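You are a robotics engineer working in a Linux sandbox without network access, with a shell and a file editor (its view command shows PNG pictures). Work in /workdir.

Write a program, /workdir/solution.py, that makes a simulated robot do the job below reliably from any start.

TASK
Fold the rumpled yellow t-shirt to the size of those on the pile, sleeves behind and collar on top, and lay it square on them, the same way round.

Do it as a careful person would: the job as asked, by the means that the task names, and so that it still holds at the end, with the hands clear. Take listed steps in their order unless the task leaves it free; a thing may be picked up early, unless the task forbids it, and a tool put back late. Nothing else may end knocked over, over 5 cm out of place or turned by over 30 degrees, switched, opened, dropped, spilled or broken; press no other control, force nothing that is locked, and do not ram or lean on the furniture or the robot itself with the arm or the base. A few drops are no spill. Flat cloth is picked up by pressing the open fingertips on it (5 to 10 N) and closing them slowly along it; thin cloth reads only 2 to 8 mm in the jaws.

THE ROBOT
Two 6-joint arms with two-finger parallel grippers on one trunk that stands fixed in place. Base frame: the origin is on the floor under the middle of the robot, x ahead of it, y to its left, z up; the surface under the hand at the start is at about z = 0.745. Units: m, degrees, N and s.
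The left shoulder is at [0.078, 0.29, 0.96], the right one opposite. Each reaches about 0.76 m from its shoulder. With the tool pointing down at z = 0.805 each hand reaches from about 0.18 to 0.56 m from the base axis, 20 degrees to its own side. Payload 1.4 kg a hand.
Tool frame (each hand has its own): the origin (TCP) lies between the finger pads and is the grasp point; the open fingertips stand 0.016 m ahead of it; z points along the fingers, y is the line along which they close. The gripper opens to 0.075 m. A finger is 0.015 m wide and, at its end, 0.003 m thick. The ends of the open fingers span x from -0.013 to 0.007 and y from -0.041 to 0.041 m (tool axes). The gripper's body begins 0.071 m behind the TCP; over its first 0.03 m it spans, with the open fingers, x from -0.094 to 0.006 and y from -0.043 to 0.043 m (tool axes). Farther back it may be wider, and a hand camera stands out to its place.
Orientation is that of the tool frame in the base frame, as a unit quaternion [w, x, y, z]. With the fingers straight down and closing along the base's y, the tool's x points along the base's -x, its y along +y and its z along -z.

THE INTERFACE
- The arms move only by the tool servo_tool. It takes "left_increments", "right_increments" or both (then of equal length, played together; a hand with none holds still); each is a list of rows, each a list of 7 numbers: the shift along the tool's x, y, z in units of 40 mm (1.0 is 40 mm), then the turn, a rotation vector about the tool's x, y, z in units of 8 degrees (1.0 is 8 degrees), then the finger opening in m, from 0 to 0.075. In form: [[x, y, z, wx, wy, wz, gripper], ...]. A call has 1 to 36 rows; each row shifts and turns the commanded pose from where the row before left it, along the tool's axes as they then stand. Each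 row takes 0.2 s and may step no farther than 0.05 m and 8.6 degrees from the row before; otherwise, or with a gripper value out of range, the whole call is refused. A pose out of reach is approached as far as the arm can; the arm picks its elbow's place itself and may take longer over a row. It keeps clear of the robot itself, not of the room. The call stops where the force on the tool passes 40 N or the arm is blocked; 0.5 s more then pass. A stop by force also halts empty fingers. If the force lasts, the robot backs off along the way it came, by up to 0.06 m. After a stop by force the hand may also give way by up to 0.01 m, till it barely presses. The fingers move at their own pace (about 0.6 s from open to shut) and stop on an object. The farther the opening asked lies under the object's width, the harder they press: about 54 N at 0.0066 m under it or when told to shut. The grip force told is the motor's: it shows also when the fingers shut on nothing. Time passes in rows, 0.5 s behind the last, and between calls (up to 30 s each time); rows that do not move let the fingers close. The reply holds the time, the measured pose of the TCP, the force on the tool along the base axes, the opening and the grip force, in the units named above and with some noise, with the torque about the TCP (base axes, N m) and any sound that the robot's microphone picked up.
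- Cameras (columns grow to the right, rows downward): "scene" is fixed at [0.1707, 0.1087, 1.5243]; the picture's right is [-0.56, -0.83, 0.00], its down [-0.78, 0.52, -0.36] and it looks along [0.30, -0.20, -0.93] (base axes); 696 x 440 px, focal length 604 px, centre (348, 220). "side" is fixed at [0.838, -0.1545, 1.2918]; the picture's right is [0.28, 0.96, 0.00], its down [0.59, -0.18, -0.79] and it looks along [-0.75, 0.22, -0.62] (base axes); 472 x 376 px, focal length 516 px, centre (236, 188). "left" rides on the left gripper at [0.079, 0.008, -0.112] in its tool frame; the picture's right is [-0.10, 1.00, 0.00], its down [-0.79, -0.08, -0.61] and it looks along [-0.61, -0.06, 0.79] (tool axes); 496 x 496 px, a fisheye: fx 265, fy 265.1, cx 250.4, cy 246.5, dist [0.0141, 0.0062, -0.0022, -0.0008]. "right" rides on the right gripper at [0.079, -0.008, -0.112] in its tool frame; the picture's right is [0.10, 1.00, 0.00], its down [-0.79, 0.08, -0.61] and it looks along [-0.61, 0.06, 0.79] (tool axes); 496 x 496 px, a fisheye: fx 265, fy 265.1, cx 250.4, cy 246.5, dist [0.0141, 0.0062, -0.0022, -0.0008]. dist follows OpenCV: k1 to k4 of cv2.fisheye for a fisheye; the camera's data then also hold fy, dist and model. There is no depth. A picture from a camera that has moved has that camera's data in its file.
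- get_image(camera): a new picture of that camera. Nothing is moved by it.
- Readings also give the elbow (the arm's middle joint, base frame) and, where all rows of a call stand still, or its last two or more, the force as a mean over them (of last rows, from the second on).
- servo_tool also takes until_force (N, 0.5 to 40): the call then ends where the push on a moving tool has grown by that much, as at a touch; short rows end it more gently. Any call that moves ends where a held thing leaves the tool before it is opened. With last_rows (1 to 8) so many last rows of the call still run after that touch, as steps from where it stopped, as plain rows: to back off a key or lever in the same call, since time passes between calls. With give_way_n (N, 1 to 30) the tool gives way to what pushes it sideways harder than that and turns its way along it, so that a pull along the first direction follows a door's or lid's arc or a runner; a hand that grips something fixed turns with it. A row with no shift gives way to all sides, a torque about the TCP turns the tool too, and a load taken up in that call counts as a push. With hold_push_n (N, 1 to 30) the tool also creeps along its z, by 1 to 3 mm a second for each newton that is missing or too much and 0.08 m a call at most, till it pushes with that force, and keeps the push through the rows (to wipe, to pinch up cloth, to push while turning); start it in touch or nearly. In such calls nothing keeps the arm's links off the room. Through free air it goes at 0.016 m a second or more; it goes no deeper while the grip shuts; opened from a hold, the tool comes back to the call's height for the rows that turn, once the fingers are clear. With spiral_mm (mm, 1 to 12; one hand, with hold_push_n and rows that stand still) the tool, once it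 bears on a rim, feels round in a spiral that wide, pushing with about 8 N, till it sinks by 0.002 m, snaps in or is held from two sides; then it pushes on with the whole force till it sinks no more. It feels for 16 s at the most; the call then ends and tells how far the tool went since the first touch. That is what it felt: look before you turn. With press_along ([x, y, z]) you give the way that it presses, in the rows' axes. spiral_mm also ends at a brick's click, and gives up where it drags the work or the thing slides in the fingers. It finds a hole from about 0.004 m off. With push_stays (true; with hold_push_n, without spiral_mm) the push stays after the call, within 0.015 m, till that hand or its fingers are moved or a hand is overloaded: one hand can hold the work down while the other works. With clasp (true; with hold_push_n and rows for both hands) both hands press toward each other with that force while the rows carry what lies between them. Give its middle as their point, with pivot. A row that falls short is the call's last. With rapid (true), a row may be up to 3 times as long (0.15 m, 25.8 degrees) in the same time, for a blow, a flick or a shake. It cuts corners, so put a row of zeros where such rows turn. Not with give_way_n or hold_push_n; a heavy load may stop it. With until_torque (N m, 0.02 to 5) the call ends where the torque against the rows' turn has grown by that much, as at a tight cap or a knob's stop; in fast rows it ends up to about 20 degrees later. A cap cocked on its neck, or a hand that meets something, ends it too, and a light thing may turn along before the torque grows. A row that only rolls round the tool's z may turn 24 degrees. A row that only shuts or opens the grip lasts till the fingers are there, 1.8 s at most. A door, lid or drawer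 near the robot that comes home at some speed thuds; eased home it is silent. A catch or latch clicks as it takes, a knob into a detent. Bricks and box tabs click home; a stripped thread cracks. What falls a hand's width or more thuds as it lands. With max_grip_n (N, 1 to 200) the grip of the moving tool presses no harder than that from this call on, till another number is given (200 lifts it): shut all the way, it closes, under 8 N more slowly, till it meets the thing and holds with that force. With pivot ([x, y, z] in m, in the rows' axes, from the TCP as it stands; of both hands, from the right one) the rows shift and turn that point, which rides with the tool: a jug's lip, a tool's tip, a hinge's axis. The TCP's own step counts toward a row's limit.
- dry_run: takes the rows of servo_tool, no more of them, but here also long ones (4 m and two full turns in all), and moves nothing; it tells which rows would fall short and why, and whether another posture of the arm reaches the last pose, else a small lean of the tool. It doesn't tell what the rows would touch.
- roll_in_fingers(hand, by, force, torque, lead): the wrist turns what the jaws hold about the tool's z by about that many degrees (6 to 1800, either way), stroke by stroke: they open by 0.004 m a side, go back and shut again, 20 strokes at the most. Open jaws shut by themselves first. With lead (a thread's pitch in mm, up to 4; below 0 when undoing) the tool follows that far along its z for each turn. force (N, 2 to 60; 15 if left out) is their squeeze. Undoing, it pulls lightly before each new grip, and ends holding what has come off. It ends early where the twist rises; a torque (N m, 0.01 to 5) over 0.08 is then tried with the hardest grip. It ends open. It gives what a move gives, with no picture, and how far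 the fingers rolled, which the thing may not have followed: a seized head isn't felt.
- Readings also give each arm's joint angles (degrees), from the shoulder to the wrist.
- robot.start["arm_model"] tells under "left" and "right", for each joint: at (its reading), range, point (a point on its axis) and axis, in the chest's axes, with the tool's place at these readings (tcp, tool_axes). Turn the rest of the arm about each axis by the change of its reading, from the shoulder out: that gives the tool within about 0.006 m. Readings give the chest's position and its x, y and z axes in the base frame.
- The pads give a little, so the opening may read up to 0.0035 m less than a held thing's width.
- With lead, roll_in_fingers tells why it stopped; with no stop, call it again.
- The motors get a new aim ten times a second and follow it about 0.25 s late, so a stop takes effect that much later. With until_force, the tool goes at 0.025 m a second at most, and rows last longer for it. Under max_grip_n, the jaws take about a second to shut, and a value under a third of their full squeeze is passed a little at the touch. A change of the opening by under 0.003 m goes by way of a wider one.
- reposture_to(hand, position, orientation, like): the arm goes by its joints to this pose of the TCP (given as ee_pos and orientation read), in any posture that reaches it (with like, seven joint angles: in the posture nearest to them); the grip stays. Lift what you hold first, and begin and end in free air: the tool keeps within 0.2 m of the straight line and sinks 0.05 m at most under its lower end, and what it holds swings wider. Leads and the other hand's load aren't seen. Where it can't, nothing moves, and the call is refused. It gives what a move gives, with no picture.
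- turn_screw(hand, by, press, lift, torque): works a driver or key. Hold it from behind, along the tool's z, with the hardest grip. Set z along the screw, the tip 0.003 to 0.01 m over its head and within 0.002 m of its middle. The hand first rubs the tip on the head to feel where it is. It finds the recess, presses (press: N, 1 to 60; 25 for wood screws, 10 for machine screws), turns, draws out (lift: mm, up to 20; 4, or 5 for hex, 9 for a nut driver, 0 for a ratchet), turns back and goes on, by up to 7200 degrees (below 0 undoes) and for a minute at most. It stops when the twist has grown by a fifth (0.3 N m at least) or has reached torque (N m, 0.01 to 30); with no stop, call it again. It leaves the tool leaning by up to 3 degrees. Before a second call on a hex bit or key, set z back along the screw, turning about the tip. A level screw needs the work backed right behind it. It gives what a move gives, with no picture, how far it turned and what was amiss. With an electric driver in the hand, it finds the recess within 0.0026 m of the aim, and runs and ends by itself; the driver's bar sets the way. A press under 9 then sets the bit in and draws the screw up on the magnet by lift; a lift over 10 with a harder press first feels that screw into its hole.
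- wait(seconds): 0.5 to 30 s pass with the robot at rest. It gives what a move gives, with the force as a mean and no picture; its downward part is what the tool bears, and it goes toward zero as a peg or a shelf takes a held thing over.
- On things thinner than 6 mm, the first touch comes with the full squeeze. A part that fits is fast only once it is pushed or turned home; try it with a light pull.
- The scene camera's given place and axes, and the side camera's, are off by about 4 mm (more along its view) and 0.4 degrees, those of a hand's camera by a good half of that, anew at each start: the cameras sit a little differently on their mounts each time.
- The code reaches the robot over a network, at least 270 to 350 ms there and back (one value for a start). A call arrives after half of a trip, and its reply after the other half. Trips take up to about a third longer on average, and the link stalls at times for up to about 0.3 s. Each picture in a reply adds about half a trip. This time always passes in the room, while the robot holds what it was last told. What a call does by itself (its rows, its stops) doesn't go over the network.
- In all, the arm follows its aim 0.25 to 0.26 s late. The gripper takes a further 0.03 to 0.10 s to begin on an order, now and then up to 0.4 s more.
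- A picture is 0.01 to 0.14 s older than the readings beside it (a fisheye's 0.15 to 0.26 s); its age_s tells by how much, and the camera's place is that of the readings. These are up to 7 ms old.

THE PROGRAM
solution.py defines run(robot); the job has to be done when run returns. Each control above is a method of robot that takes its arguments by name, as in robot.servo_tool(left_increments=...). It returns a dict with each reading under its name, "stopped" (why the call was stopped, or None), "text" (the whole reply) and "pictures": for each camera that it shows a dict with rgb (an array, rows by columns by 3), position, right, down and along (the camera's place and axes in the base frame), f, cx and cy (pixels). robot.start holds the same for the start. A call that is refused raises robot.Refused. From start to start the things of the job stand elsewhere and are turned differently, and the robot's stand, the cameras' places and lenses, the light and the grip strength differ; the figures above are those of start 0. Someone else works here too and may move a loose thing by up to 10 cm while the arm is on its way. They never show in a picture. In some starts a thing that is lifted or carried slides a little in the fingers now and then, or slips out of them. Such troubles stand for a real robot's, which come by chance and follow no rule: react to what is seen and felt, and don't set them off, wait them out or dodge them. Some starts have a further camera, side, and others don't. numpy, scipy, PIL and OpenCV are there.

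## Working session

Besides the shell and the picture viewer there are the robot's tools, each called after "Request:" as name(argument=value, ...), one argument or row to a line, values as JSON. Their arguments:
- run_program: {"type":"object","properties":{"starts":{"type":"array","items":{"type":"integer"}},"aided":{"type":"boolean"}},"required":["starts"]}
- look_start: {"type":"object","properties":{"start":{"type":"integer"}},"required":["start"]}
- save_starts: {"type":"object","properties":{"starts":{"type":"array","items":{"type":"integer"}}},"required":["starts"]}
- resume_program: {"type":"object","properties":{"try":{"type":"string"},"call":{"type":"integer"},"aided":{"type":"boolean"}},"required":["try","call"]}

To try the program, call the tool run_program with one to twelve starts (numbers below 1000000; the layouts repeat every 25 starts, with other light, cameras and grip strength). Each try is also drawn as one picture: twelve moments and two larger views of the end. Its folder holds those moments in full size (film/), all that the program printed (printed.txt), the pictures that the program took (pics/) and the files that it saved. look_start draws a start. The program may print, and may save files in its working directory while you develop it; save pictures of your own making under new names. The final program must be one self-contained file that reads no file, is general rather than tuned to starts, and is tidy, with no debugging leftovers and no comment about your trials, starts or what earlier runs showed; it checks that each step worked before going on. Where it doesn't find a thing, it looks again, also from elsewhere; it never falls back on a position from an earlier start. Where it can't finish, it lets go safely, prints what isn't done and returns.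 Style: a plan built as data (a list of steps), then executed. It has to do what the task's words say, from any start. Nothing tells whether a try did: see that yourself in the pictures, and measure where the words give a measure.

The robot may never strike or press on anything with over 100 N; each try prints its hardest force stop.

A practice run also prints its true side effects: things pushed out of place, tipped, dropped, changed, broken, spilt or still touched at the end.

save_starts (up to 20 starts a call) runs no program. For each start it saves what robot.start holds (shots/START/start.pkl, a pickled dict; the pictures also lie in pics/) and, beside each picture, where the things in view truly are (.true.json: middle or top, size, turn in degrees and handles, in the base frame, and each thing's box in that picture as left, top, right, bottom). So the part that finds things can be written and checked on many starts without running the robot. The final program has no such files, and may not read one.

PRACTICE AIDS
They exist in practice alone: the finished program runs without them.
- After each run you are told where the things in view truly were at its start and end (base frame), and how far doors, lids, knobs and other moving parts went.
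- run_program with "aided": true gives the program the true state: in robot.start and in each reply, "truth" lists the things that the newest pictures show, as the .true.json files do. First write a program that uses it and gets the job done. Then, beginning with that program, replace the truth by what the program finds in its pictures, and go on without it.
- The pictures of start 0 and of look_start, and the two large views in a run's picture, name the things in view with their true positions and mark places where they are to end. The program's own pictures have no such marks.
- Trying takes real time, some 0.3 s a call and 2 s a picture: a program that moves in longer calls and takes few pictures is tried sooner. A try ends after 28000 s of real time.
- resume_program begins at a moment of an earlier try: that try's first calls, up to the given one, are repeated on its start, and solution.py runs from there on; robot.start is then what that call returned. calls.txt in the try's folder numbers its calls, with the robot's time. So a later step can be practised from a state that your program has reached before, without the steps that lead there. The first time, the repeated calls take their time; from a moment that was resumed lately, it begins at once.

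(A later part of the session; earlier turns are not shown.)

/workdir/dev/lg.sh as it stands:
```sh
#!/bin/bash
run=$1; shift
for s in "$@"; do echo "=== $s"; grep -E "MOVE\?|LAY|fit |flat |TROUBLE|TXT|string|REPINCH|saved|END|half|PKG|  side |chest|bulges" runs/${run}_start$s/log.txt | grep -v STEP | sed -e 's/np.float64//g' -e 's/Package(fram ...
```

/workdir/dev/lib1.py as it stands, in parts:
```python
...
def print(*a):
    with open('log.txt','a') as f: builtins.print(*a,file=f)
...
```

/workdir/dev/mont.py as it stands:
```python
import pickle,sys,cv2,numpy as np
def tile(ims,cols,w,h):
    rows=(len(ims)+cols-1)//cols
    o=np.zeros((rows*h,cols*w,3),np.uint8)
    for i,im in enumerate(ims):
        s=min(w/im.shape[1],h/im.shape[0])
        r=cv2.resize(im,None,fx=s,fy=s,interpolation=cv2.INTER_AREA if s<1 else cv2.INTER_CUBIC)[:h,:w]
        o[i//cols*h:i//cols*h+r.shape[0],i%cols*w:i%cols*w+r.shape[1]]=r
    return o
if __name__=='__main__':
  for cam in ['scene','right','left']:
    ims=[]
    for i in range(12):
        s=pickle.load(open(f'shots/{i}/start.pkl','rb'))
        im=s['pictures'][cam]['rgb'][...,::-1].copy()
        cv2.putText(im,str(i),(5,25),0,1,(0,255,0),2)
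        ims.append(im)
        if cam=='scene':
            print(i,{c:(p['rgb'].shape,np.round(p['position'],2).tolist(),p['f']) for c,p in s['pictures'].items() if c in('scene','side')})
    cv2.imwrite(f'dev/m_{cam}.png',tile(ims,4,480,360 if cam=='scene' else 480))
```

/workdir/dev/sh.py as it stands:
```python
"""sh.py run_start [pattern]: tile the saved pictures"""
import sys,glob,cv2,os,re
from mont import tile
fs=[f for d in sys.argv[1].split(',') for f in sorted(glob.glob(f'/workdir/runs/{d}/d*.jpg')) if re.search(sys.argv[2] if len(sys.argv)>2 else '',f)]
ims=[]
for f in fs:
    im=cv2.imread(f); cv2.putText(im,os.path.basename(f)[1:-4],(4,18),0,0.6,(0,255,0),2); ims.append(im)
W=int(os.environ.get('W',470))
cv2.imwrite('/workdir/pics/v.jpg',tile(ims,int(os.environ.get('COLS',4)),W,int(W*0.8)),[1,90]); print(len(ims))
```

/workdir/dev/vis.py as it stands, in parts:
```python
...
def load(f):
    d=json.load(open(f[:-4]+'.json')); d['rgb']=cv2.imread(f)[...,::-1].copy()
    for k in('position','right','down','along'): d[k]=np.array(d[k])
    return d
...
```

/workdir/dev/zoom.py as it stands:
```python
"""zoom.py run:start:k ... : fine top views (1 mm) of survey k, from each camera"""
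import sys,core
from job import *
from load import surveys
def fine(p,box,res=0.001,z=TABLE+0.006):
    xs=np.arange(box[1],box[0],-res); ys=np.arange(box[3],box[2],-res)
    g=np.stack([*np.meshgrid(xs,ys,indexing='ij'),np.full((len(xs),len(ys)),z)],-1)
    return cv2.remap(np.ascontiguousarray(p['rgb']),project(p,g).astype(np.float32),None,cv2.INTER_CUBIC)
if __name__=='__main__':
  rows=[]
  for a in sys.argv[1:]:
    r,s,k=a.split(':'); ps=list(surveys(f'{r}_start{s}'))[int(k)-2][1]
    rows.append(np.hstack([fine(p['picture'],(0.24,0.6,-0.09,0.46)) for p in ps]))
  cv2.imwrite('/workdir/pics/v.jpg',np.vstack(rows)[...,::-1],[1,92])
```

```bash
cd /workdir; grep -v "^#[0-9]* pic" runs/030_start132/log.txt | cut -c1-330 | head -60; ls runs/030_start132
```

```text
STEP calibrate the arms 0.0
#1 [3s cpu0.6 t=1.7] n=5 | l [0.167, 0.471, 1.014] e[-3, 1, -6] F[1, -2, -3] w0.0 | r [0.168, -0.47, 1.019] e[-2, 0, -1] F[0, 3, -4] w0.0
#3 [9s cpu0.8 t=4.8] n=9 | l [0.369, 0.372, 1.099] e[-1, 2, -1] F[-2, -1, -4] w0.0 | r [0.367, -0.163, 1.102] e[-3, -3, 2] F[-4, -1, -4] w0.0
   grain 0.97 57702 [-1.4  1.2  1.2] [-1.  1. -8.]
learn left [-1.4  1.2  1.2] [ -2.   2. -10.] 0.6
   grain 0.97 68164 [-0.9 -0.3 -2.4] [ 2. -5. -2.]
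learn right [-0.9 -0.3 -2.4] [-3. -3. -1.] 1.0
#6 [25s cpu3.0 t=9.6] n=5 | l [0.252, 0.26, 0.96] e[2, 0, 0] F[2, 1, 1] w0.0 | r [0.301, -0.28, 0.961] e[1, 0, 1] F[3, 0, 2] w0.0
   grain 0.98 45532 [0.2 0.2 0. ] [ 4. -3.  1.]
learn left [0.2 0.2 0. ] [ 4. -4.  1.] 4.1
   grain 0.95 47213 [-0.2  0.4  0.1] [5. 0. 0.]
learn right [-0.2  0.4  0.1] [5. 0. 1.] 3.4
#9 [39s cpu3.9 t=13.3] n=6 | l [0.552, 0.201, 0.921] e[2, 1, 1] F[-8, 3, -3] w0.0 | r [0.527, -0.119, 0.925] e[-3, 1, 5] F[-5, -1, -1] w0.0
   grain 0.98 50326 [-0.3  0.3 -0.1] [ 1. -1.  4.]
learn left [-0.3  0.3 -0.1] [ 1. -1.  4.] 5.8
   grain 0.97 45589 [-0.   0.3 -0.1] [2. 0. 2.]
learn right [-0.   0.3 -0.1] [2. 0. 2.] 2.4
#12 [51s cpu4.9 t=17.3] n=6 | l [0.363, 0.159, 0.961] e[3, -1, 1] F[4, -1, 1] w0.0 | r [0.3, -0.08, 0.902] e[0, 0, 2] F[3, 2, 0] w0.0
   grain 0.98 60892 [ 0.3 -0.  -0.1] [ 3. -3.  1.]
learn left [ 0.3 -0.  -0.1] [ 3. -3.  1.] 4.4
   grain 0.95 44541 [-0.4 -0.5 -0.2] [ 2. -2. -0.]
learn right [-0.4 -0.5 -0.2] [ 1. -1. -1.] 5.6
STEP find the pile 17.3
#15 [62s cpu5.9 t=21.9] n=10 | l [0.368, 0.37, 1.095] e[-2, 0, -5] F[0, -2, -2] w0.0 | r [0.383, -0.272, 1.096] e[3, -2, -4] F[0, 0, -2] w0.0
   grain 0.98 57754 [0.3 0.1 0.2] [-1. -1. -0.]
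#17 [69s cpu6.4 t=25.8] n=11 | l [0.368, 0.37, 1.096] e[-2, 0, -4] F[0, -1, -3] w0.0 | r [0.38, -0.269, 1.099] e[0, 1, -1] F[2, 1, 3] w0.0
   grain 0.98 69442 [ 0.3 -0.1 -0. ] [-1.  1. -1.]
   pile fits [(np.float64(0.633), 63), (np.float64(0.795), 166), (np.float64(0.633), -116), (np.float64(0.798), -14)]
pile 0.7980046272277832 Frame(top=array([ 0.51179049, -0.30579744]), head=np.float64(-13.809143875343466)) {'name': 'folded red t-shirt', 'centre': [0.399, -0.279, 0.776], 'size': [0.189, 0.229, 0.021], 'yaw': -104.0, 'tilt': 0, 'foot_top_z': [0.766, 0.787]}
saved 1 pile
#19 [77s cpu7.1 t=28.5] n=4 | l [0.368, 0.369, 1.097] e[-2, -1, -3] F[-1, 0, -2] w0.0 | r [0.372, -0.161, 1.101] e[2, -1, 1] F[-4, -2, -4] w0.0
   grain 0.98 69211 [-0.1 -0.   0. ] [-2. -0. -1.]
#21 [83s cpu7.7 t=31.2] n=5 | l [0.252, 0.259, 0.962] e[2, -1, 2] F[2, 0, 3] w0.0 | r [0.301, -0.281, 0.96] e[1, -1, 0] F[3, 0, 1] w0.0
   grain 0.94 46912 [-0.  -0.1  0.2] [ 1.  1. -0.]
#23 [93s cpu8.5 t=34.4] n=6 | l [0.551, 0.202, 0.917] e[1, 2, -3] F[-6, 3, -1] w0.0 | r [0.531, -0.121, 0.921] e[1, -1, 1] F[-4, -2, -2] w0.0
   grain 0.97 45074 [ 0.   0.2 -0.1] [-0. -1. -0.]
#25 [99s cpu9.2 t=37.5] n=6 | l [0.367, 0.161, 0.956] e[7, 1, -4] F[4, -1, 2] w0.0 | r [0.302, -0.08, 0.896] e[2, 0, -4] F[3, 2, 0] w0.0
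   grain 0.97 42950 [-0.2 -0.   0. ] [ 0.  0. -0.]
   pile fits [(np.float64(0.628), 69), (np.float64(0.78), 166), (np.float64(0.628), -111), (np.float64(0.782), -13)]
pile 0.7822142839431763 Frame(top=array([ 0.50972788, -0.30418257]), head=np.float64(-13.451235804243652)) {'name': 'folded red t-shirt', 'centre': [0.399, -0.279, 0.776], 'size': [0.189, 0.229, 0.021], 'yaw': -104.0, 'tilt': 0, 'foot_top_z': [0.766, 0.787]}
saved 2 pile
#27 [107s cpu10.1 t=41.7] n=11 | l [0.37, 0.37, 1.096] e[0, 0, -4] F[-1, -1, -5] w0.0 | r [0.372, -0.158, 1.095] e[2, 2, -5] F[2, 2, 0] w0.0
calls.txt
d001_pile.jpg
d002_pile.jpg
film
film.png
log.txt
p002.pkl
p004.pkl
p005.pkl
p007.pkl
p008.pkl
p010.pkl
p011.pkl
p013.pkl
p014.pkl
p016.pkl
p018.pkl
p020.pkl
p022.pkl
p024.pkl
p026.pkl
pics
printed.txt
solution.py
```

```bash
cd /workdir; sed -n 305,350p dev/job.py; COLS=2 W=760 python3 dev/sh.py 030_start132 pile; grep -h "^pile " runs/030_*/log.txt | cut -c1-20 | tr '\n' ' '
```

```text
                    places = Line((0.40, 0.15)).ends(0.26)
                    self.move(Leg({h: hanging(self.arms[h], places[h], 1.2) for h in hands}, 0.07),
                              Leg({h: tips_at(tool(0, 15), places[h], TABLE + 0.05) for h in hands}, 0.06),
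                              Leg({h: To(grip=0.05) for h in hands}))
                self.move(Leg({h: LOOK[h] for h in hands}, 0.07))
                if hands == HANDS:
                    return
            except Trouble as trouble:
                print(f"While letting go: {trouble}")

    # ---- unfolding

    def room(self):
        """How far to the left the work has to move to keep off the pile."""
        return float(np.clip(self.pile.place(*FOLDED.T)[:, 1].max() + 0.14, 0.0, 0.10))

    def course(self, name, width):
        shift = self.room()
        if name == "away":
            return Lay(Line((0.21, 0.145 + shift)), Line((0.633, 0.048 + 0.5 * shift), 76), (-45, 35))
        if name == "aside":
            return Lay(Line((0.49, 0.25), 28), Line((0.42, 0.02), 2), (-55, 90))
        y = max(0.14, width / 2 - 0.10) + shift
        return Lay(Line((0.69, y - 0.03)), Line((0.29, y)), (-92, 92))

    def hem_moves(self, corners, face_up):
        """Ways to lay the shirt down by its hem: face down and away, or else aside, so as to change hands."""
        if len(corners) == 2:
            for name, (left, right) in (("away", corners[::1 if face_up else -1]), ("aside", corners[::-1 if face_up else 1])):
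                if uncrossed(self.arms, left.xy, right.xy, 0.115) and not name == self.moves[-1] == "aside":
                    twist = 90 if face_up == (name == "aside") else -90
                    yield name, {"left": corner_grip(left, twist), "right": corner_grip(right, -twist)}

    def pair_moves(self, name, a, b):
        """Ways to spread the shirt between two of its ends."""
        for left, right in sorted([(a, b), (b, a)], key=lambda pair: -pair[0].xy[1]):
            if uncrossed(self.arms, left.xy, right.xy, 0.16) and np.linalg.norm(a.xy - b.xy) > 0.17:
                yield name, {"left": end_grip(left), "right": end_grip(right)}

    def face_up(self):
        return area(print_mask(self.views)) > 0.0004

    def free_ends(self):
        """The hem's corners and the cuffs, where the shirt lies open enough to tell them."""
        if area(self.mask) < 0.074:
            return {}
2
pile 0.8000351786613 pile 0.8200526237487 pile 0.8179461956024 pile 0.8111063838005 pile 0.8019777536392 pile 0.8063909411430 pile 0.8098983168601 pile 0.8261161446571 pile 0.8311377763748 pile 0.7980046272277 pile 0.7822142839431 pile 0.8436080813407 pile 0.8425846099853 pile 0.8403425812721 pile 0.8392969369888 pile 0.8501056432723 pile 0.8434906601905 pile 0.8363501429557 pile 0.8375828266143 
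```

View /workdir/pics/v.jpg

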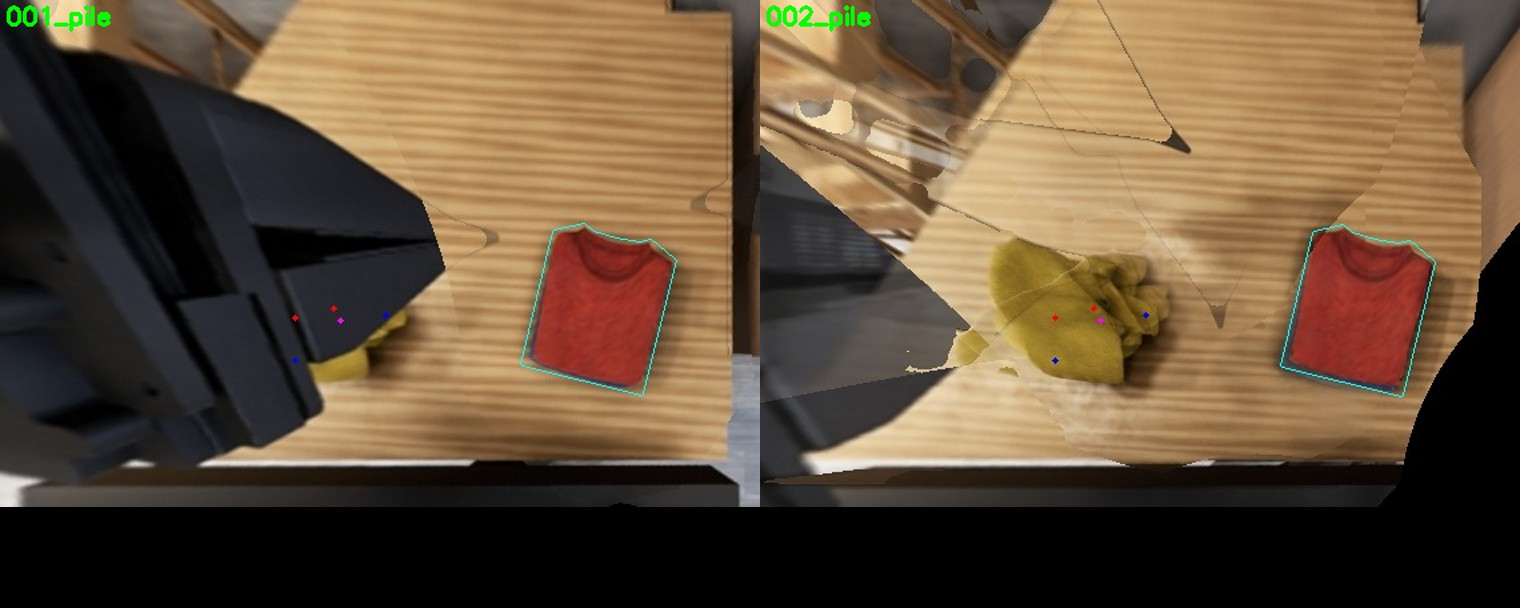

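```bash
cd /workdir; for s in 126 129 133 134 135 136; do echo == $s; grep -E "truth|END|PKG|half|  side |flat " runs/030_start$s/log.txt | tail -17 | sed -e 's/np.float64//g' -e 's/\(\.[0-9][0-9][0-9]\)[0-9]*/\1/g' | cut -c1-250; done; cd dev; N=400 END=2 python3 fin.py 030 126 129 133 134 135 136
```

```text
== 126
   truth [[0.568, -0.076, 0.757], [0.282, -0.019, 0.752], [0.263, 0.314, 0.763], [0.675, 0.166, 0.749]] neck [0.515, 0.336, 0.747] open 0.89 top 0.774
   flat 0.905 0.944 0.914 0.134 Frame(top=array([0.515, 0.351]), head=(75.727)) 0
   truth [[0.688, 0.195, 0.758], [0.615, -0.077, 0.751], [0.321, -0.029, 0.746], [0.378, 0.276, 0.749]] neck [0.24, 0.176, 0.75] open 0.91 top 0.774
   flat 0.903 0.969 0.959 0.136 Frame(top=array([0.236, 0.157]), head=(166.736)) 0
   side left 0.38 0.155
   side right 0.38 0.16
   truth [[0.658, 0.088, 0.761], [0.647, 0.061, 0.756], [0.361, -0.031, 0.746], [0.398, 0.262, 0.749]] neck [0.252, 0.172, 0.753] open 0.68 top 0.775
   side left 0.145 0.178
   side right 0.145 0.166
   truth [[0.655, 0.087, 0.759], [0.648, 0.05, 0.761], [0.394, 0.078, 0.774], [0.384, 0.181, 0.763]] neck [0.252, 0.168, 0.748] open 0.49 top 0.784
   PKG Package(frame=Frame(top=array([0.242 , 0.155]), head=(168.674)), size=((0.171), (0.427)), share=(0.948), jut=(0.008))
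   half 0.054
   truth [[0.295, 0.193, 0.758], [0.288, 0.118, 0.754], [0.397, 0.081, 0.765], [0.386, 0.179, 0.758]] neck [0.255, 0.167, 0.748] open 0.28 top 0.788
   PKG Package(frame=Frame(top=array([0.248, 0.154]), head=(170.181)), size=((0.185), (0.228)), share=(0.936), jut=(0.005))
   truth [[0.334, 0.2, 0.882], [0.306, 0.11, 0.906], [0.332, 0.097, 1.0], [0.349, 0.187, 0.944]] neck [0.353, 0.129, 0.832] open 0.09 top 1.086
   truth [[0.428, -0.233, 0.79], [0.445, -0.323, 0.79], [0.394, -0.336, 0.801], [0.401, -0.243, 0.809]] neck [0.525, -0.261, 0.786] open 0.31 top 0.827
END Package(frame=Frame(top=array([ 0.530, -0.261]), head=(15.147)), size=((0.186), (0.244)), share=(0.945), jut=(0.009)) off 0.02 print 19 red 1 Frame(top=array([ 0.513, -0.245]), head=(18.248))
== 129
   truth [[0.672, 0.187, 0.755], [0.605, -0.107, 0.756], [0.274, -0.051, 0.746], [0.37, 0.31, 0.746]] neck [0.232, 0.135, 0.747] open 0.94 top 0.776
   flat 0.94 0.994 0.952 0.144 Frame(top=array([0.221 , 0.143]), head=(167.167)) 0
   side left 0.38 0.16
   side right 0.38 0.161
   truth [[0.633, 0.056, 0.756], [0.642, 0.05, 0.766], [0.323, -0.051, 0.746], [0.421, 0.295, 0.746]] neck [0.257, 0.131, 0.748] open 0.69 top 0.782
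   side left 0.145 0.211
   side right 0.145 0.18
   truth [[0.629, 0.058, 0.755], [0.639, 0.05, 0.764], [0.365, 0.1, 0.775], [0.379, 0.07, 0.761]] neck [0.256, 0.131, 0.747] open 0.49 top 0.794
   side left 0.299 0.107
   truth [[0.627, 0.058, 0.754], [0.64, 0.05, 0.763], [0.365, 0.1, 0.775], [0.381, 0.072, 0.761]] neck [0.256, 0.131, 0.747] open 0.49 top 0.792
   PKG Package(frame=Frame(top=array([0.243, 0.137]), head=(169.068)), size=((0.174), (0.417)), share=(0.922), jut=(0.014))
   half 0.054
   truth [[0.299, 0.173, 0.763], [0.302, 0.103, 0.754], [0.363, 0.105, 0.771], [0.383, 0.073, 0.76]] neck [0.258, 0.13, 0.747] open 0.28 top 0.793
   PKG Package(frame=Frame(top=array([0.248, 0.143 ]), head=(168.517)), size=((0.191), (0.227)), share=(0.915), jut=(0.016))
   truth [[0.337, 0.192, 0.89], [0.3, 0.086, 0.89], [0.32, 0.098, 0.934], [0.347, 0.089, 0.955]] neck [0.35, 0.131, 0.837] open 0.11 top 1.075
   truth [[0.385, -0.177, 0.787], [0.374, -0.32, 0.789], [0.382, -0.322, 0.789], [0.371, -0.298, 0.802]] neck [0.466, -0.26, 0.788] open 0.33 top 0.83
END Package(frame=Frame(top=array([ 0.471, -0.259]), head=(7.718)), size=((0.202), (0.242)), share=(0.904), jut=(0.009)) off 0.019 print 21 red 0 Frame(top=array([ 0.466, -0.255]), head=(5.977))
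== 133
   truth [[0.68, 0.179, 0.753], [0.599, -0.087, 0.756], [0.293, -0.026, 0.746], [0.337, 0.263, 0.763]] neck [0.224, 0.159, 0.75] open 0.9 top 0.771
   flat 0.899 0.98 0.925 0.138 Frame(top=array([0.216, 0.160]), head=(164.033)) 0
   side left 0.38 0.157
   side right 0.38 0.147
   truth [[0.64, 0.061, 0.753], [0.629, 0.013, 0.764], [0.336, -0.012, 0.746], [0.36, 0.247, 0.763]] neck [0.24, 0.153, 0.754] open 0.65 top 0.78
   side left 0.145 0.169
   side right 0.145 0.168
   truth [[0.636, 0.06, 0.754], [0.627, 0.01, 0.766], [0.372, 0.086, 0.78], [0.332, 0.13, 0.75]] neck [0.239, 0.15, 0.748] open 0.49 top 0.786
   side left 0.294 0.106
   truth [[0.636, 0.065, 0.754], [0.626, 0.012, 0.766], [0.373, 0.087, 0.78], [0.333, 0.131, 0.75]] neck [0.24, 0.15, 0.748] open 0.49 top 0.786
   PKG Package(frame=Frame(top=array([0.228, 0.157]), head=(166.448)), size=((0.173), (0.431)), share=(0.921), jut=(0.012))
   half 0.051
   truth [[0.295, 0.163, 0.755], [0.259, 0.084, 0.766], [0.347, 0.087, 0.771], [0.326, 0.131, 0.75]] neck [0.235, 0.156, 0.747] open 0.27 top 0.797
   PKG Package(frame=Frame(top=array([0.225, 0.161]), head=(164.281)), size=((0.176), (0.237)), share=(0.916), jut=(0.015))
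   truth [[0.33, 0.164, 0.903], [0.295, 0.068, 0.894], [0.301, 0.116, 0.942], [0.346, 0.135, 0.925]] neck [0.346, 0.146, 0.827] open 0.09 top 1.078
   truth [[0.389, -0.251, 0.789], [0.382, -0.367, 0.797], [0.383, -0.3, 0.788], [0.399, -0.264, 0.812]] neck [0.485, -0.282, 0.787] open 0.3 top 0.828
END Package(frame=Frame(top=array([ 0.486, -0.288]), head=(-3.851)), size=((0.173), (0.255)), share=(0.905), jut=(0.012)) off 0.023 print 25 red 0 Frame(top=array([ 0.476, -0.288]), head=(-6.458))
== 134
   truth [[0.58, 0.255, 0.756], [0.573, -0.04, 0.754], [0.252, -0.087, 0.765], [0.266, 0.396, 0.756]] neck [0.343, 0.157, 0.751] open 0.76 top 0.771
   flat 0.762 0.611 0.952 0.113 Frame(top=array([0.158 , 0.147]), head=(176.062)) 0
   truth [[0.669, 0.196, 0.754], [0.604, -0.099, 0.756], [0.3, -0.032, 0.746], [0.343, 0.299, 0.746]] neck [0.232, 0.16, 0.747] open 0.92 top 0.773
   flat 0.92 0.98 0.961 0.141 Frame(top=array([0.225, 0.156 ]), head=(165.671)) 0
   side left 0.38 0.161
   side right 0.38 0.161
   truth [[0.646, 0.072, 0.757], [0.637, 0.079, 0.78], [0.347, -0.029, 0.751], [0.376, 0.277, 0.746]] neck [0.247, 0.151, 0.747] open 0.63 top 0.787
   side left 0.145 0.176
   side right 0.145 0.178
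   truth [[0.644, 0.073, 0.757], [0.633, 0.077, 0.779], [0.401, 0.147, 0.781], [0.334, 0.142, 0.762]] neck [0.246, 0.148, 0.747] open 0.45 top 0.788
   PKG Package(frame=Frame(top=array([0.236 , 0.150]), head=(168.357)), size=((0.156), (0.429)), share=(0.922), jut=(0.010))
   half 0.043
   truth [[0.3, 0.155, 0.751], [0.297, 0.113, 0.751], [0.41, 0.149, 0.766], [0.339, 0.14, 0.761]] neck [0.254, 0.145, 0.747] open 0.25 top 0.79
   PKG Package(frame=Frame(top=array([0.244, 0.146]), head=(170.783)), size=((0.163), (0.229)), share=(0.937), jut=(0.014))
   truth [[0.322, 0.152, 0.907], [0.316, 0.091, 0.878], [0.337, 0.159, 0.996], [0.338, 0.14, 0.924]] neck [0.352, 0.141, 0.839] open 0.09 top 1.082
   truth [[0.321, -0.261, 0.789], [0.381, -0.339, 0.788], [0.336, -0.284, 0.792], [0.356, -0.269, 0.787]] neck [0.444, -0.287, 0.787] open 0.3 top 0.829
END Package(frame=Frame(top=array([ 0.450, -0.297]), head=(0.552)), size=((0.178), (0.250)), share=(0.899), jut=(0.011)) off 0.031 print 21 red 3 Frame(top=array([ 0.438, -0.278]), head=(-1.379))
== 135
   truth [[0.66, 0.18, 0.747], [0.576, -0.067, 0.763], [0.244, -0.087, 0.753], [0.334, 0.231, 0.746]] neck [0.227, 0.127, 0.747] open 0.84 top 0.783
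   flat 0.858 0.976 0.928 0.126 Frame(top=array([0.225, 0.111]), head=(171.472)) 0
   truth [[0.669, 0.178, 0.747], [0.579, -0.07, 0.748], [0.256, -0.091, 0.752], [0.356, 0.255, 0.746]] neck [0.233, 0.15, 0.747] open 0.89 top 0.777
   flat 0.915 0.984 0.966 0.136 Frame(top=array([0.230, 0.135]), head=(168.038)) 0
   side left 0.38 0.164
   side right 0.38 0.162
   truth [[0.649, 0.079, 0.759], [0.614, 0.031, 0.759], [0.326, -0.085, 0.752], [0.384, 0.244, 0.746]] neck [0.248, 0.15, 0.747] open 0.65 top 0.78
   side left 0.145 0.172
   side right 0.145 0.199
   truth [[0.647, 0.078, 0.758], [0.613, 0.032, 0.76], [0.374, 0.101, 0.76], [0.369, 0.172, 0.769]] neck [0.248, 0.147, 0.747] open 0.49 top 0.786
   PKG Package(frame=Frame(top=array([0.248, 0.128]), head=(170.439)), size=((0.178), (0.417)), share=(0.927), jut=(0.009))
   half 0.055
   truth [[0.32, 0.146, 0.77], [0.342, 0.063, 0.765], [0.373, 0.101, 0.758], [0.361, 0.169, 0.765]] neck [0.246, 0.147, 0.747] open 0.3 top 0.794
   PKG Package(frame=Frame(top=array([0.247, 0.123]), head=(171.468)), size=((0.186), (0.236)), share=(0.922), jut=(0.009))
   truth [[0.332, 0.152, 0.902], [0.321, 0.066, 0.95], [0.349, 0.095, 0.931], [0.338, 0.173, 0.919]] neck [0.369, 0.121, 0.815] open 0.1 top 1.075
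   truth [[0.366, -0.234, 0.79], [0.351, -0.329, 0.807], [0.39, -0.32, 0.788], [0.367, -0.223, 0.789]] neck [0.482, -0.258, 0.777] open 0.33 top 0.825
END Package(frame=Frame(top=array([ 0.491, -0.269]), head=(7.335)), size=((0.183), (0.256)), share=(0.922), jut=(0.013)) off 0.024 print 25 red 1 Frame(top=array([ 0.469, -0.259]), head=(10.260))
== 136
   truth [[0.574, 0.314, 0.747], [0.585, 0.01, 0.748], [0.281, -0.1, 0.759], [0.28, 0.362, 0.749]] neck [0.36, 0.139, 0.752] open 0.74 top 0.77
   flat 0.762 0.621 0.967 0.111 Frame(top=array([0.171, 0.142]), head=(-177.328)) 0
   truth [[0.666, 0.192, 0.747], [0.592, -0.099, 0.748], [0.299, -0.046, 0.746], [0.37, 0.301, 0.76]] neck [0.233, 0.141, 0.747] open 0.91 top 0.784
   flat 0.907 0.971 0.952 0.137 Frame(top=array([0.229, 0.149 ]), head=(165.359)) 0
   side left 0.38 0.159
   side right 0.38 0.159
   truth [[0.626, 0.051, 0.755], [0.629, 0.018, 0.774], [0.332, -0.032, 0.746], [0.424, 0.29, 0.76]] neck [0.253, 0.142, 0.747] open 0.65 top 0.794
   side left 0.145 0.194
   side right 0.145 0.173
   truth [[0.627, 0.048, 0.755], [0.627, 0.014, 0.773], [0.366, 0.081, 0.778], [0.385, 0.077, 0.755]] neck [0.252, 0.139, 0.747] open 0.48 top 0.793
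   PKG Package(frame=Frame(top=array([0.243, 0.148 ]), head=(166.449)), size=((0.171), (0.424)), share=(0.908), jut=(0.010))
   half 0.045
   truth [[0.308, 0.132, 0.756], [0.334, 0.053, 0.764], [0.365, 0.08, 0.76], [0.39, 0.075, 0.756]] neck [0.255, 0.133, 0.747] open 0.28 top 0.796
   PKG Package(frame=Frame(top=array([0.246, 0.138]), head=(169.512)), size=((0.182), (0.234)), share=(0.931), jut=(0.008))
   truth [[0.349, 0.136, 0.912], [0.309, 0.062, 0.92], [0.333, 0.076, 0.938], [0.355, 0.084, 0.973]] neck [0.362, 0.131, 0.837] open 0.08 top 1.08
   truth [[0.387, -0.259, 0.799], [0.386, -0.351, 0.789], [0.4, -0.347, 0.801], [0.368, -0.303, 0.811]] neck [0.475, -0.264, 0.788] open 0.33 top 0.827
END Package(frame=Frame(top=array([ 0.483, -0.274]), head=(6.344)), size=((0.197), (0.246)), share=(0.937), jut=(0.007)) off 0.02 print 24 red 0 Frame(top=array([ 0.479, -0.271]), head=(4.181))
```

View /workdir/pics/v.jpg

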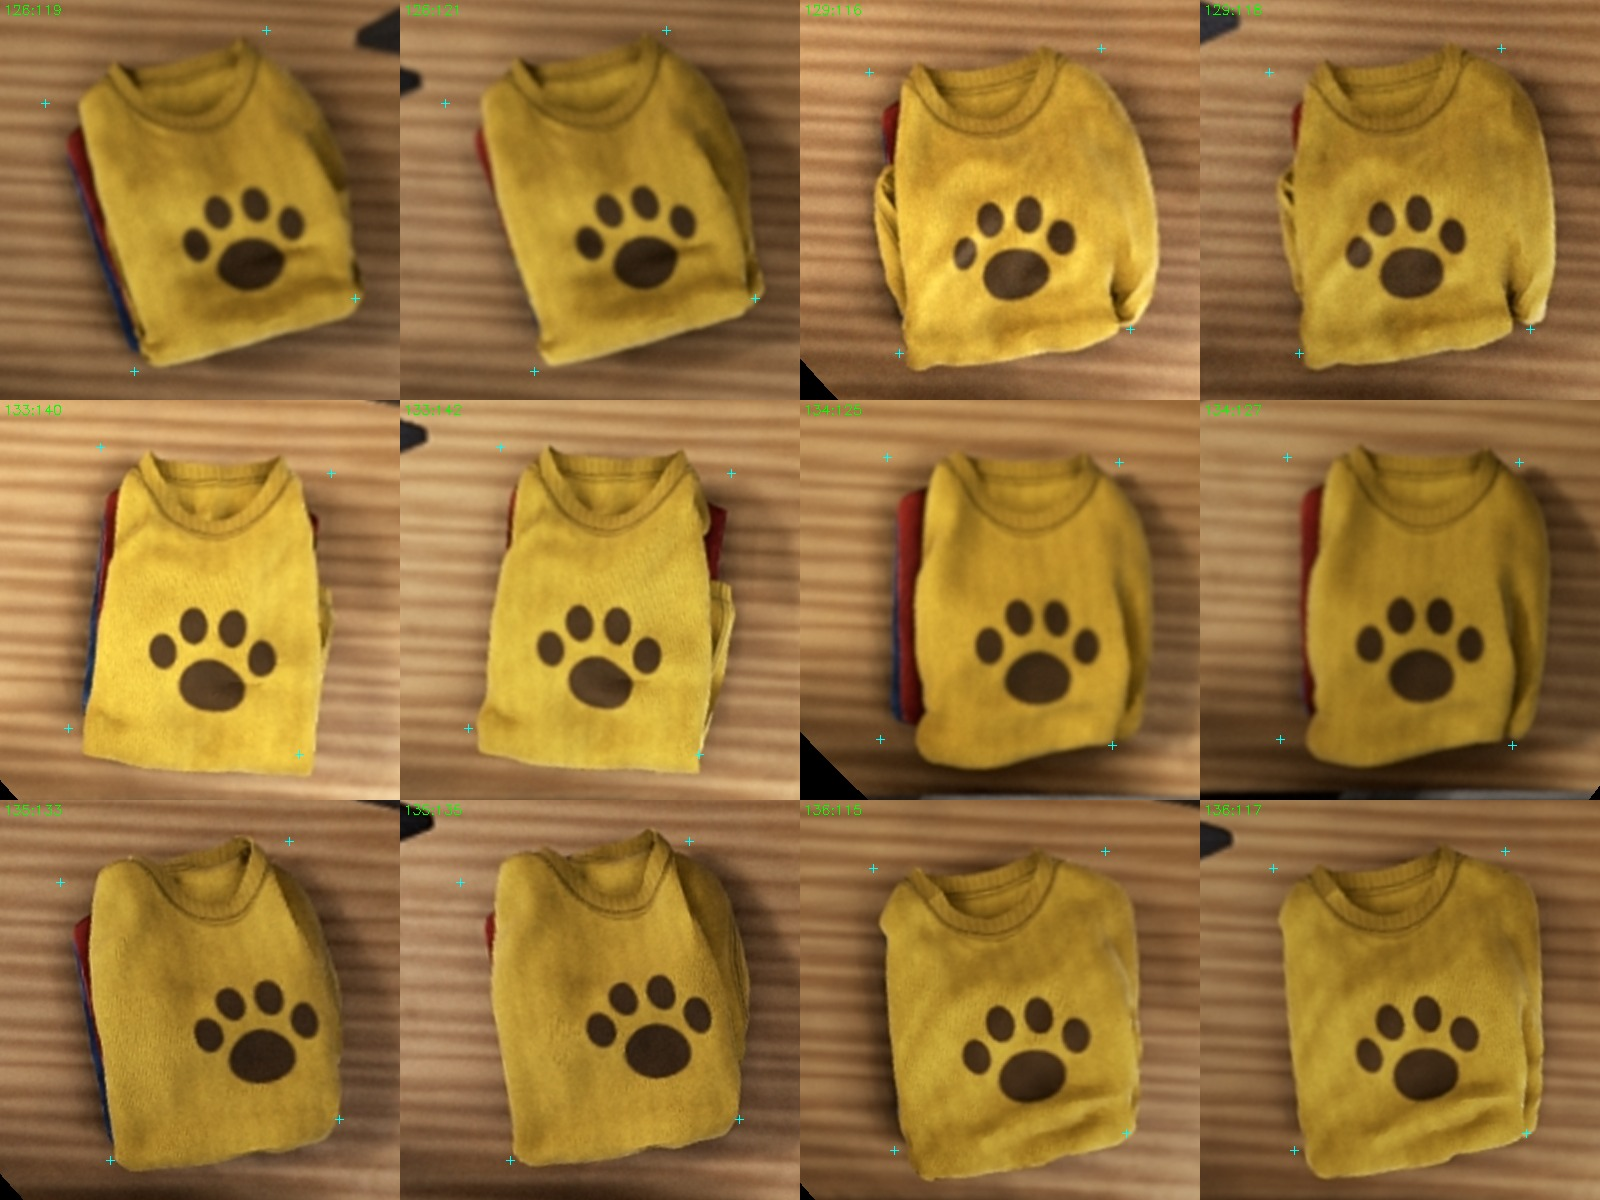

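```bash
cd /workdir; python3 - <<'E'
import pickle,glob
for s in (126,129,133,134,135,136):
    f=sorted(glob.glob(f'runs/030_start{s}/p*.pkl'))[-1]
    t=pickle.load(open(f,'rb'))['truth']
    print(s,{k:v for k,v in t.items() if k not in('own_corners',)})
E
tail -20 runs/030_start126/printed.txt | cut -c1-600; cd dev; N=320 python3 fin.py 030 126 129 133 134 135 136
```

```text
126 {'name': 'small yellow t-shirt', 'centre': [0.388, -0.299, 0.802], 'corners': [[0.332, -0.406, 0.802], [0.531, -0.34, 0.778], [0.492, -0.178, 0.794], [0.276, -0.231, 0.801]], 'top_z': 0.827, 'lies_open': 0.31, 'neck': [0.525, -0.261, 0.786]}
129 {'name': 'small yellow t-shirt', 'centre': [0.332, -0.286, 0.802], 'corners': [[0.255, -0.386, 0.782], [0.465, -0.358, 0.778], [0.473, -0.205, 0.789], [0.225, -0.195, 0.81]], 'top_z': 0.83, 'lies_open': 0.33, 'neck': [0.466, -0.26, 0.788]}
133 {'name': 'small yellow t-shirt', 'centre': [0.338, -0.275, 0.802], 'corners': [[0.491, -0.337, 0.792], [0.496, -0.227, 0.793], [0.25, -0.173, 0.799], [0.234, -0.348, 0.807]], 'top_z': 0.828, 'lies_open': 0.3, 'neck': [0.485, -0.282, 0.787]}
134 {'name': 'small yellow t-shirt', 'centre': [0.303, -0.29, 0.803], 'corners': [[0.213, -0.368, 0.786], [0.427, -0.372, 0.769], [0.444, -0.217, 0.792], [0.204, -0.207, 0.809]], 'top_z': 0.829, 'lies_open': 0.3, 'neck': [0.444, -0.287, 0.787]}
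135 {'name': 'small yellow t-shirt', 'centre': [0.338, -0.29, 0.801], 'corners': [[0.247, -0.371, 0.792], [0.466, -0.362, 0.768], [0.459, -0.193, 0.801], [0.233, -0.204, 0.808]], 'top_z': 0.825, 'lies_open': 0.33, 'neck': [0.482, -0.258, 0.777]}
136 {'name': 'small yellow t-shirt', 'centre': [0.342, -0.295, 0.8], 'corners': [[0.264, -0.388, 0.787], [0.469, -0.379, 0.771], [0.481, -0.21, 0.788], [0.228, -0.216, 0.804]], 'top_z': 0.827, 'lies_open': 0.33, 'neck': [0.475, -0.264, 0.788]}
The shirt lies folded on the pile.
```

View /workdir/pics/v.jpg

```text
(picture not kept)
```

```bash
cd /workdir; W=110 dev/lg.sh 030 125 127 128 130; SEL='*survey' SC=0.55 COLS=9 python3 dev/surv.py 030 125 127 128 130
```

```text
=== 125
[1]
[2] MOVE? string {left: [0.314, 0.24]}
[3] string 0.224 MOVE? string {left: [0.524, 0.346]}
[4] string 0.392 MOVE? ends {left: [0.29, 0.428], right: [0.516, 0.108]} LAY ends 0.341
[5] MOVE? apex {left: [0.272, 0.354], right: [0.436, 0.23]}
[6] string 0.41 MOVE? ends {left: [0.322, 0.432], right: [0.466, 0.048]} LAY ends 0.45
[7] fit 0.87 0.092 -42 130 0.07 {(hem, 1): [0.275, 0.378], (cuff, 1): [0.575, 0.295], (cuff, -1): [0.272, -0.06 MOVE? cuffs {left: [0.575, 0.295], right: [0.272, -0.062]} LAY cuffs 0.444
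[8] fit 0.93 0.104 179 272 0.08 {(hem, 1): [0.588, -0.0], (hem, -1): [0.583, 0.299], (cuff, 1): [0.283, -0.075] MOVE? away {left: [0.583, 0.299], right: [0.588, -0.0]} LAY away 0.312
[9] flat 0.923 0.986 0.97 0.139 ([0.232, 0.142 ]), head=(167.682)) 23 MOVE? aside {left: [0.686, 0.199], right: [0.606, -0.096]} LAY aside 0.31
[10] MOVE? away {left: [0.283, -0.021], right: [0.568, 0.014]} LAY away 0.253
[11] flat 0.787 0.943 0.784 0.117 ([0.252, 0.181]), head=(157.295)) 0 MOVE? away {left: [0.69, 0.156], right: [0.628, -0.059]}
[12] string 0.472 MOVE? ends {left: [0.31, 0.422], right: [0.486, -0.016]} LAY ends 0.484
[13] 
=== 127
[1]
[2] MOVE? string {left: [0.312, 0.25]}
[3] string 0.237 MOVE? string {left: [0.554, 0.344]}
[4] string 0.413 MOVE? ends {left: [0.286, 0.414], right: [0.488, 0.054]} LAY ends 0.415
[5] fit 0.84 0.104 -45 143 0.11 {} 1 MOVE? apex {left: [0.282, 0.358], right: [0.58, 0.238]} MOVE? apex {left: [0.58, 0.238], right: [0.284, -0.08]} LAY apex 0.404
[6] fit 0.89 0.104 -180 272 0.09 {(hem, 1): [0.598, 0.007], (hem, -1): [0.587, 0.287], (cuff, 1): [0.286, -0.06 MOVE? aside {left: [0.587, 0.287], right: [0.598, 0.007]} LAY aside 0.284
[7] MOVE? apex {left: [0.616, 0.336], right: [0.302, -0.016]} LAY apex 0.489
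[8] fit 0.95 0.091 43 49 0.06 {(hem, -1): [0.292, -0.101], (cuff, 1): [0.325, 0.387], (cuff, -1): [0.556, 0.039 MOVE? cuffs {left: [0.325, 0.387], right: [0.556, 0.039]} LAY cuffs 0.397
[9] fit 0.92 0.109 174 277 0.1 {(hem, 1): [0.595, -0.024], (hem, -1): [0.627, 0.285], (cuff, 1): [0.294, -0.046 MOVE? aside {left: [0.627, 0.285], right: [0.595, -0.024]} LAY aside 0.311
[10] MOVE? away {left: [0.293, -0.001], right: [0.58, 0.016]} LAY away 0.256
[11] MOVE? away {left: [0.701, 0.163], right: [0.627, -0.075]} LAY away 0.255
[12] MOVE? away {left: [0.664, 0.18], right: [0.619, -0.081]} LAY away 0.255
[13] flat 0.799 0.966 0.839 0.121 ([0.228 , 0.122]), head=(173.140)) 0 fit 0.92 0.121 168 176 0.12 {(hem, 1): [0.623, -0.081], (cuff, 1): [0.368, -0.048]} 0 MOVE? apex {left: [0.328, 0.282], right: [0.208, 0.084]} MOVE? string {left: [0.623, -0.081]}
[14] 
=== 128
[1]
[2] MOVE? string {left: [0.314, 0.244]}
[3] string 0.228 MOVE? string {left: [0.53, 0.332]}
[4] string 0.423 MOVE? ends {left: [0.314, 0.442], right: [0.378, 0.024]} LAY ends 0.397
[5] fit 0.85 0.094 -177 282 0.05 {} 0 MOVE? apex {left: [0.208, 0.406], right: [0.54, 0.15]} MOVE? apex {left: [0.54, 0.15], right: [0.286, -0.04]} LAY apex 0.281
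[6] fit 0.85 0.106 89 93 0.12 {} 21 MOVE? apex {left: [0.64, 0.318], right: [0.28, 0.012]} LAY apex 0.485
[7] fit 0.87 0.086 -39 132 0.05 {(hem, 1): [0.251, 0.417], (cuff, 1): [0.55, 0.29]} 0 MOVE? side {left: [0.251, 0.417], right: [0.55, 0.29]} MOVE? apex {left: [0.562, 0.274], right: [0.278, -0.072]} LAY apex 0.445
[8] fit 0.94 0.103 178 271 0.07 {(hem, 1): [0.551, -0.009], (hem, -1): [0.581, 0.295], (cuff, 1): [0.278, -0.08 MOVE? away {left: [0.581, 0.294], right: [0.55, -0.01]} LAY away 0.309
[9] flat 0.911 0.975 0.957 0.14 ([0.230, 0.155 ]), head=(165.923)) 26 MOVE? aside {left: [0.687, 0.194], right: [0.607, -0.103]} LAY aside 0.296
[10] MOVE? away {left: [0.289, -0.011], right: [0.566, 0.012]} LAY away 0.259
[11] fit 0.88 0.099 164 179 0.07 {(hem, 1): [0.629, -0.075], (cuff, 1): [0.348, -0.037]} 0 MOVE? apex {left: [0.246, 0.156], right: [0.334, -0.028]}
[12] string 0.452 MOVE? ends {left: [0.326, 0.416], right: [0.508, 0.002]} LAY ends 0.454
[13] 
=== 130
[1]
[2] MOVE? string {left: [0.552, 0.122]}
[3] string 0.346 MOVE? string {left: [0.284, 0.126]}
[4] string 0.389 MOVE? string {left: [0.384, 0.06]}
[5] string 0.364 MOVE? string {left: [0.476, 0.098]}
[6] string 0.411 MOVE? ends {left: [0.332, 0.454], right: [0.418, 0.052]} LAY ends 0.419
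[7] MOVE? apex {left: [0.48, 0.152], right: [0.306, -0.056]} LAY apex 0.294
[8] fit 0.87 0.098 -170 352 0.08 {(hem, 1): [0.628, 0.117], (hem, -1): [0.608, 0.294], (cuff, -1): [0.295, 0.31 MOVE? side {left: [0.295, 0.311], right: [0.608, 0.294]} MOVE? apex {left: [0.638, 0.054], right: [0.282, -0.006]} LAY apex 0.392
[9] fit 0.93 0.089 -100 193 0.03 {(hem, 1): [0.463, 0.361], (cuff, 1): [0.484, 0.044]} 0 MOVE? side {left: [0.463, 0.361], right: [0.484, 0.044]} LAY side 0.312
[10] flat 0.918 0.976 0.919 0.136 ([ 0.481, -0.088]), head=(-75.588)) 0 fit 0.95 0.136 -76 0 1.0 {(hem, 1): [0.54, 0.326], (hem, -1): [0.241, 0.287], (cuff, 1): [0.684, 0.094], (c MOVE? away {left: [0.242, 0.289], right: [0.54, 0.326]} MOVE? cuffs {left: [0.684, 0.094], right: [0.253, -0.022]} LAY cuffs 0.444
[11] fit 0.94 0.104 179 273 0.08 {(hem, 1): [0.555, -0.027], (hem, -1): [0.571, 0.279], (cuff, 1): [0.27, -0.068 MOVE? away {left: [0.571, 0.279], right: [0.555, -0.027]} LAY away 0.308
[12] flat 0.915 0.984 0.953 0.141 ([0.218 , 0.135]), head=(168.095)) 26 MOVE? aside {left: [0.676, 0.196], right: [0.609, -0.102]} LAY aside 0.302
[13] 
```

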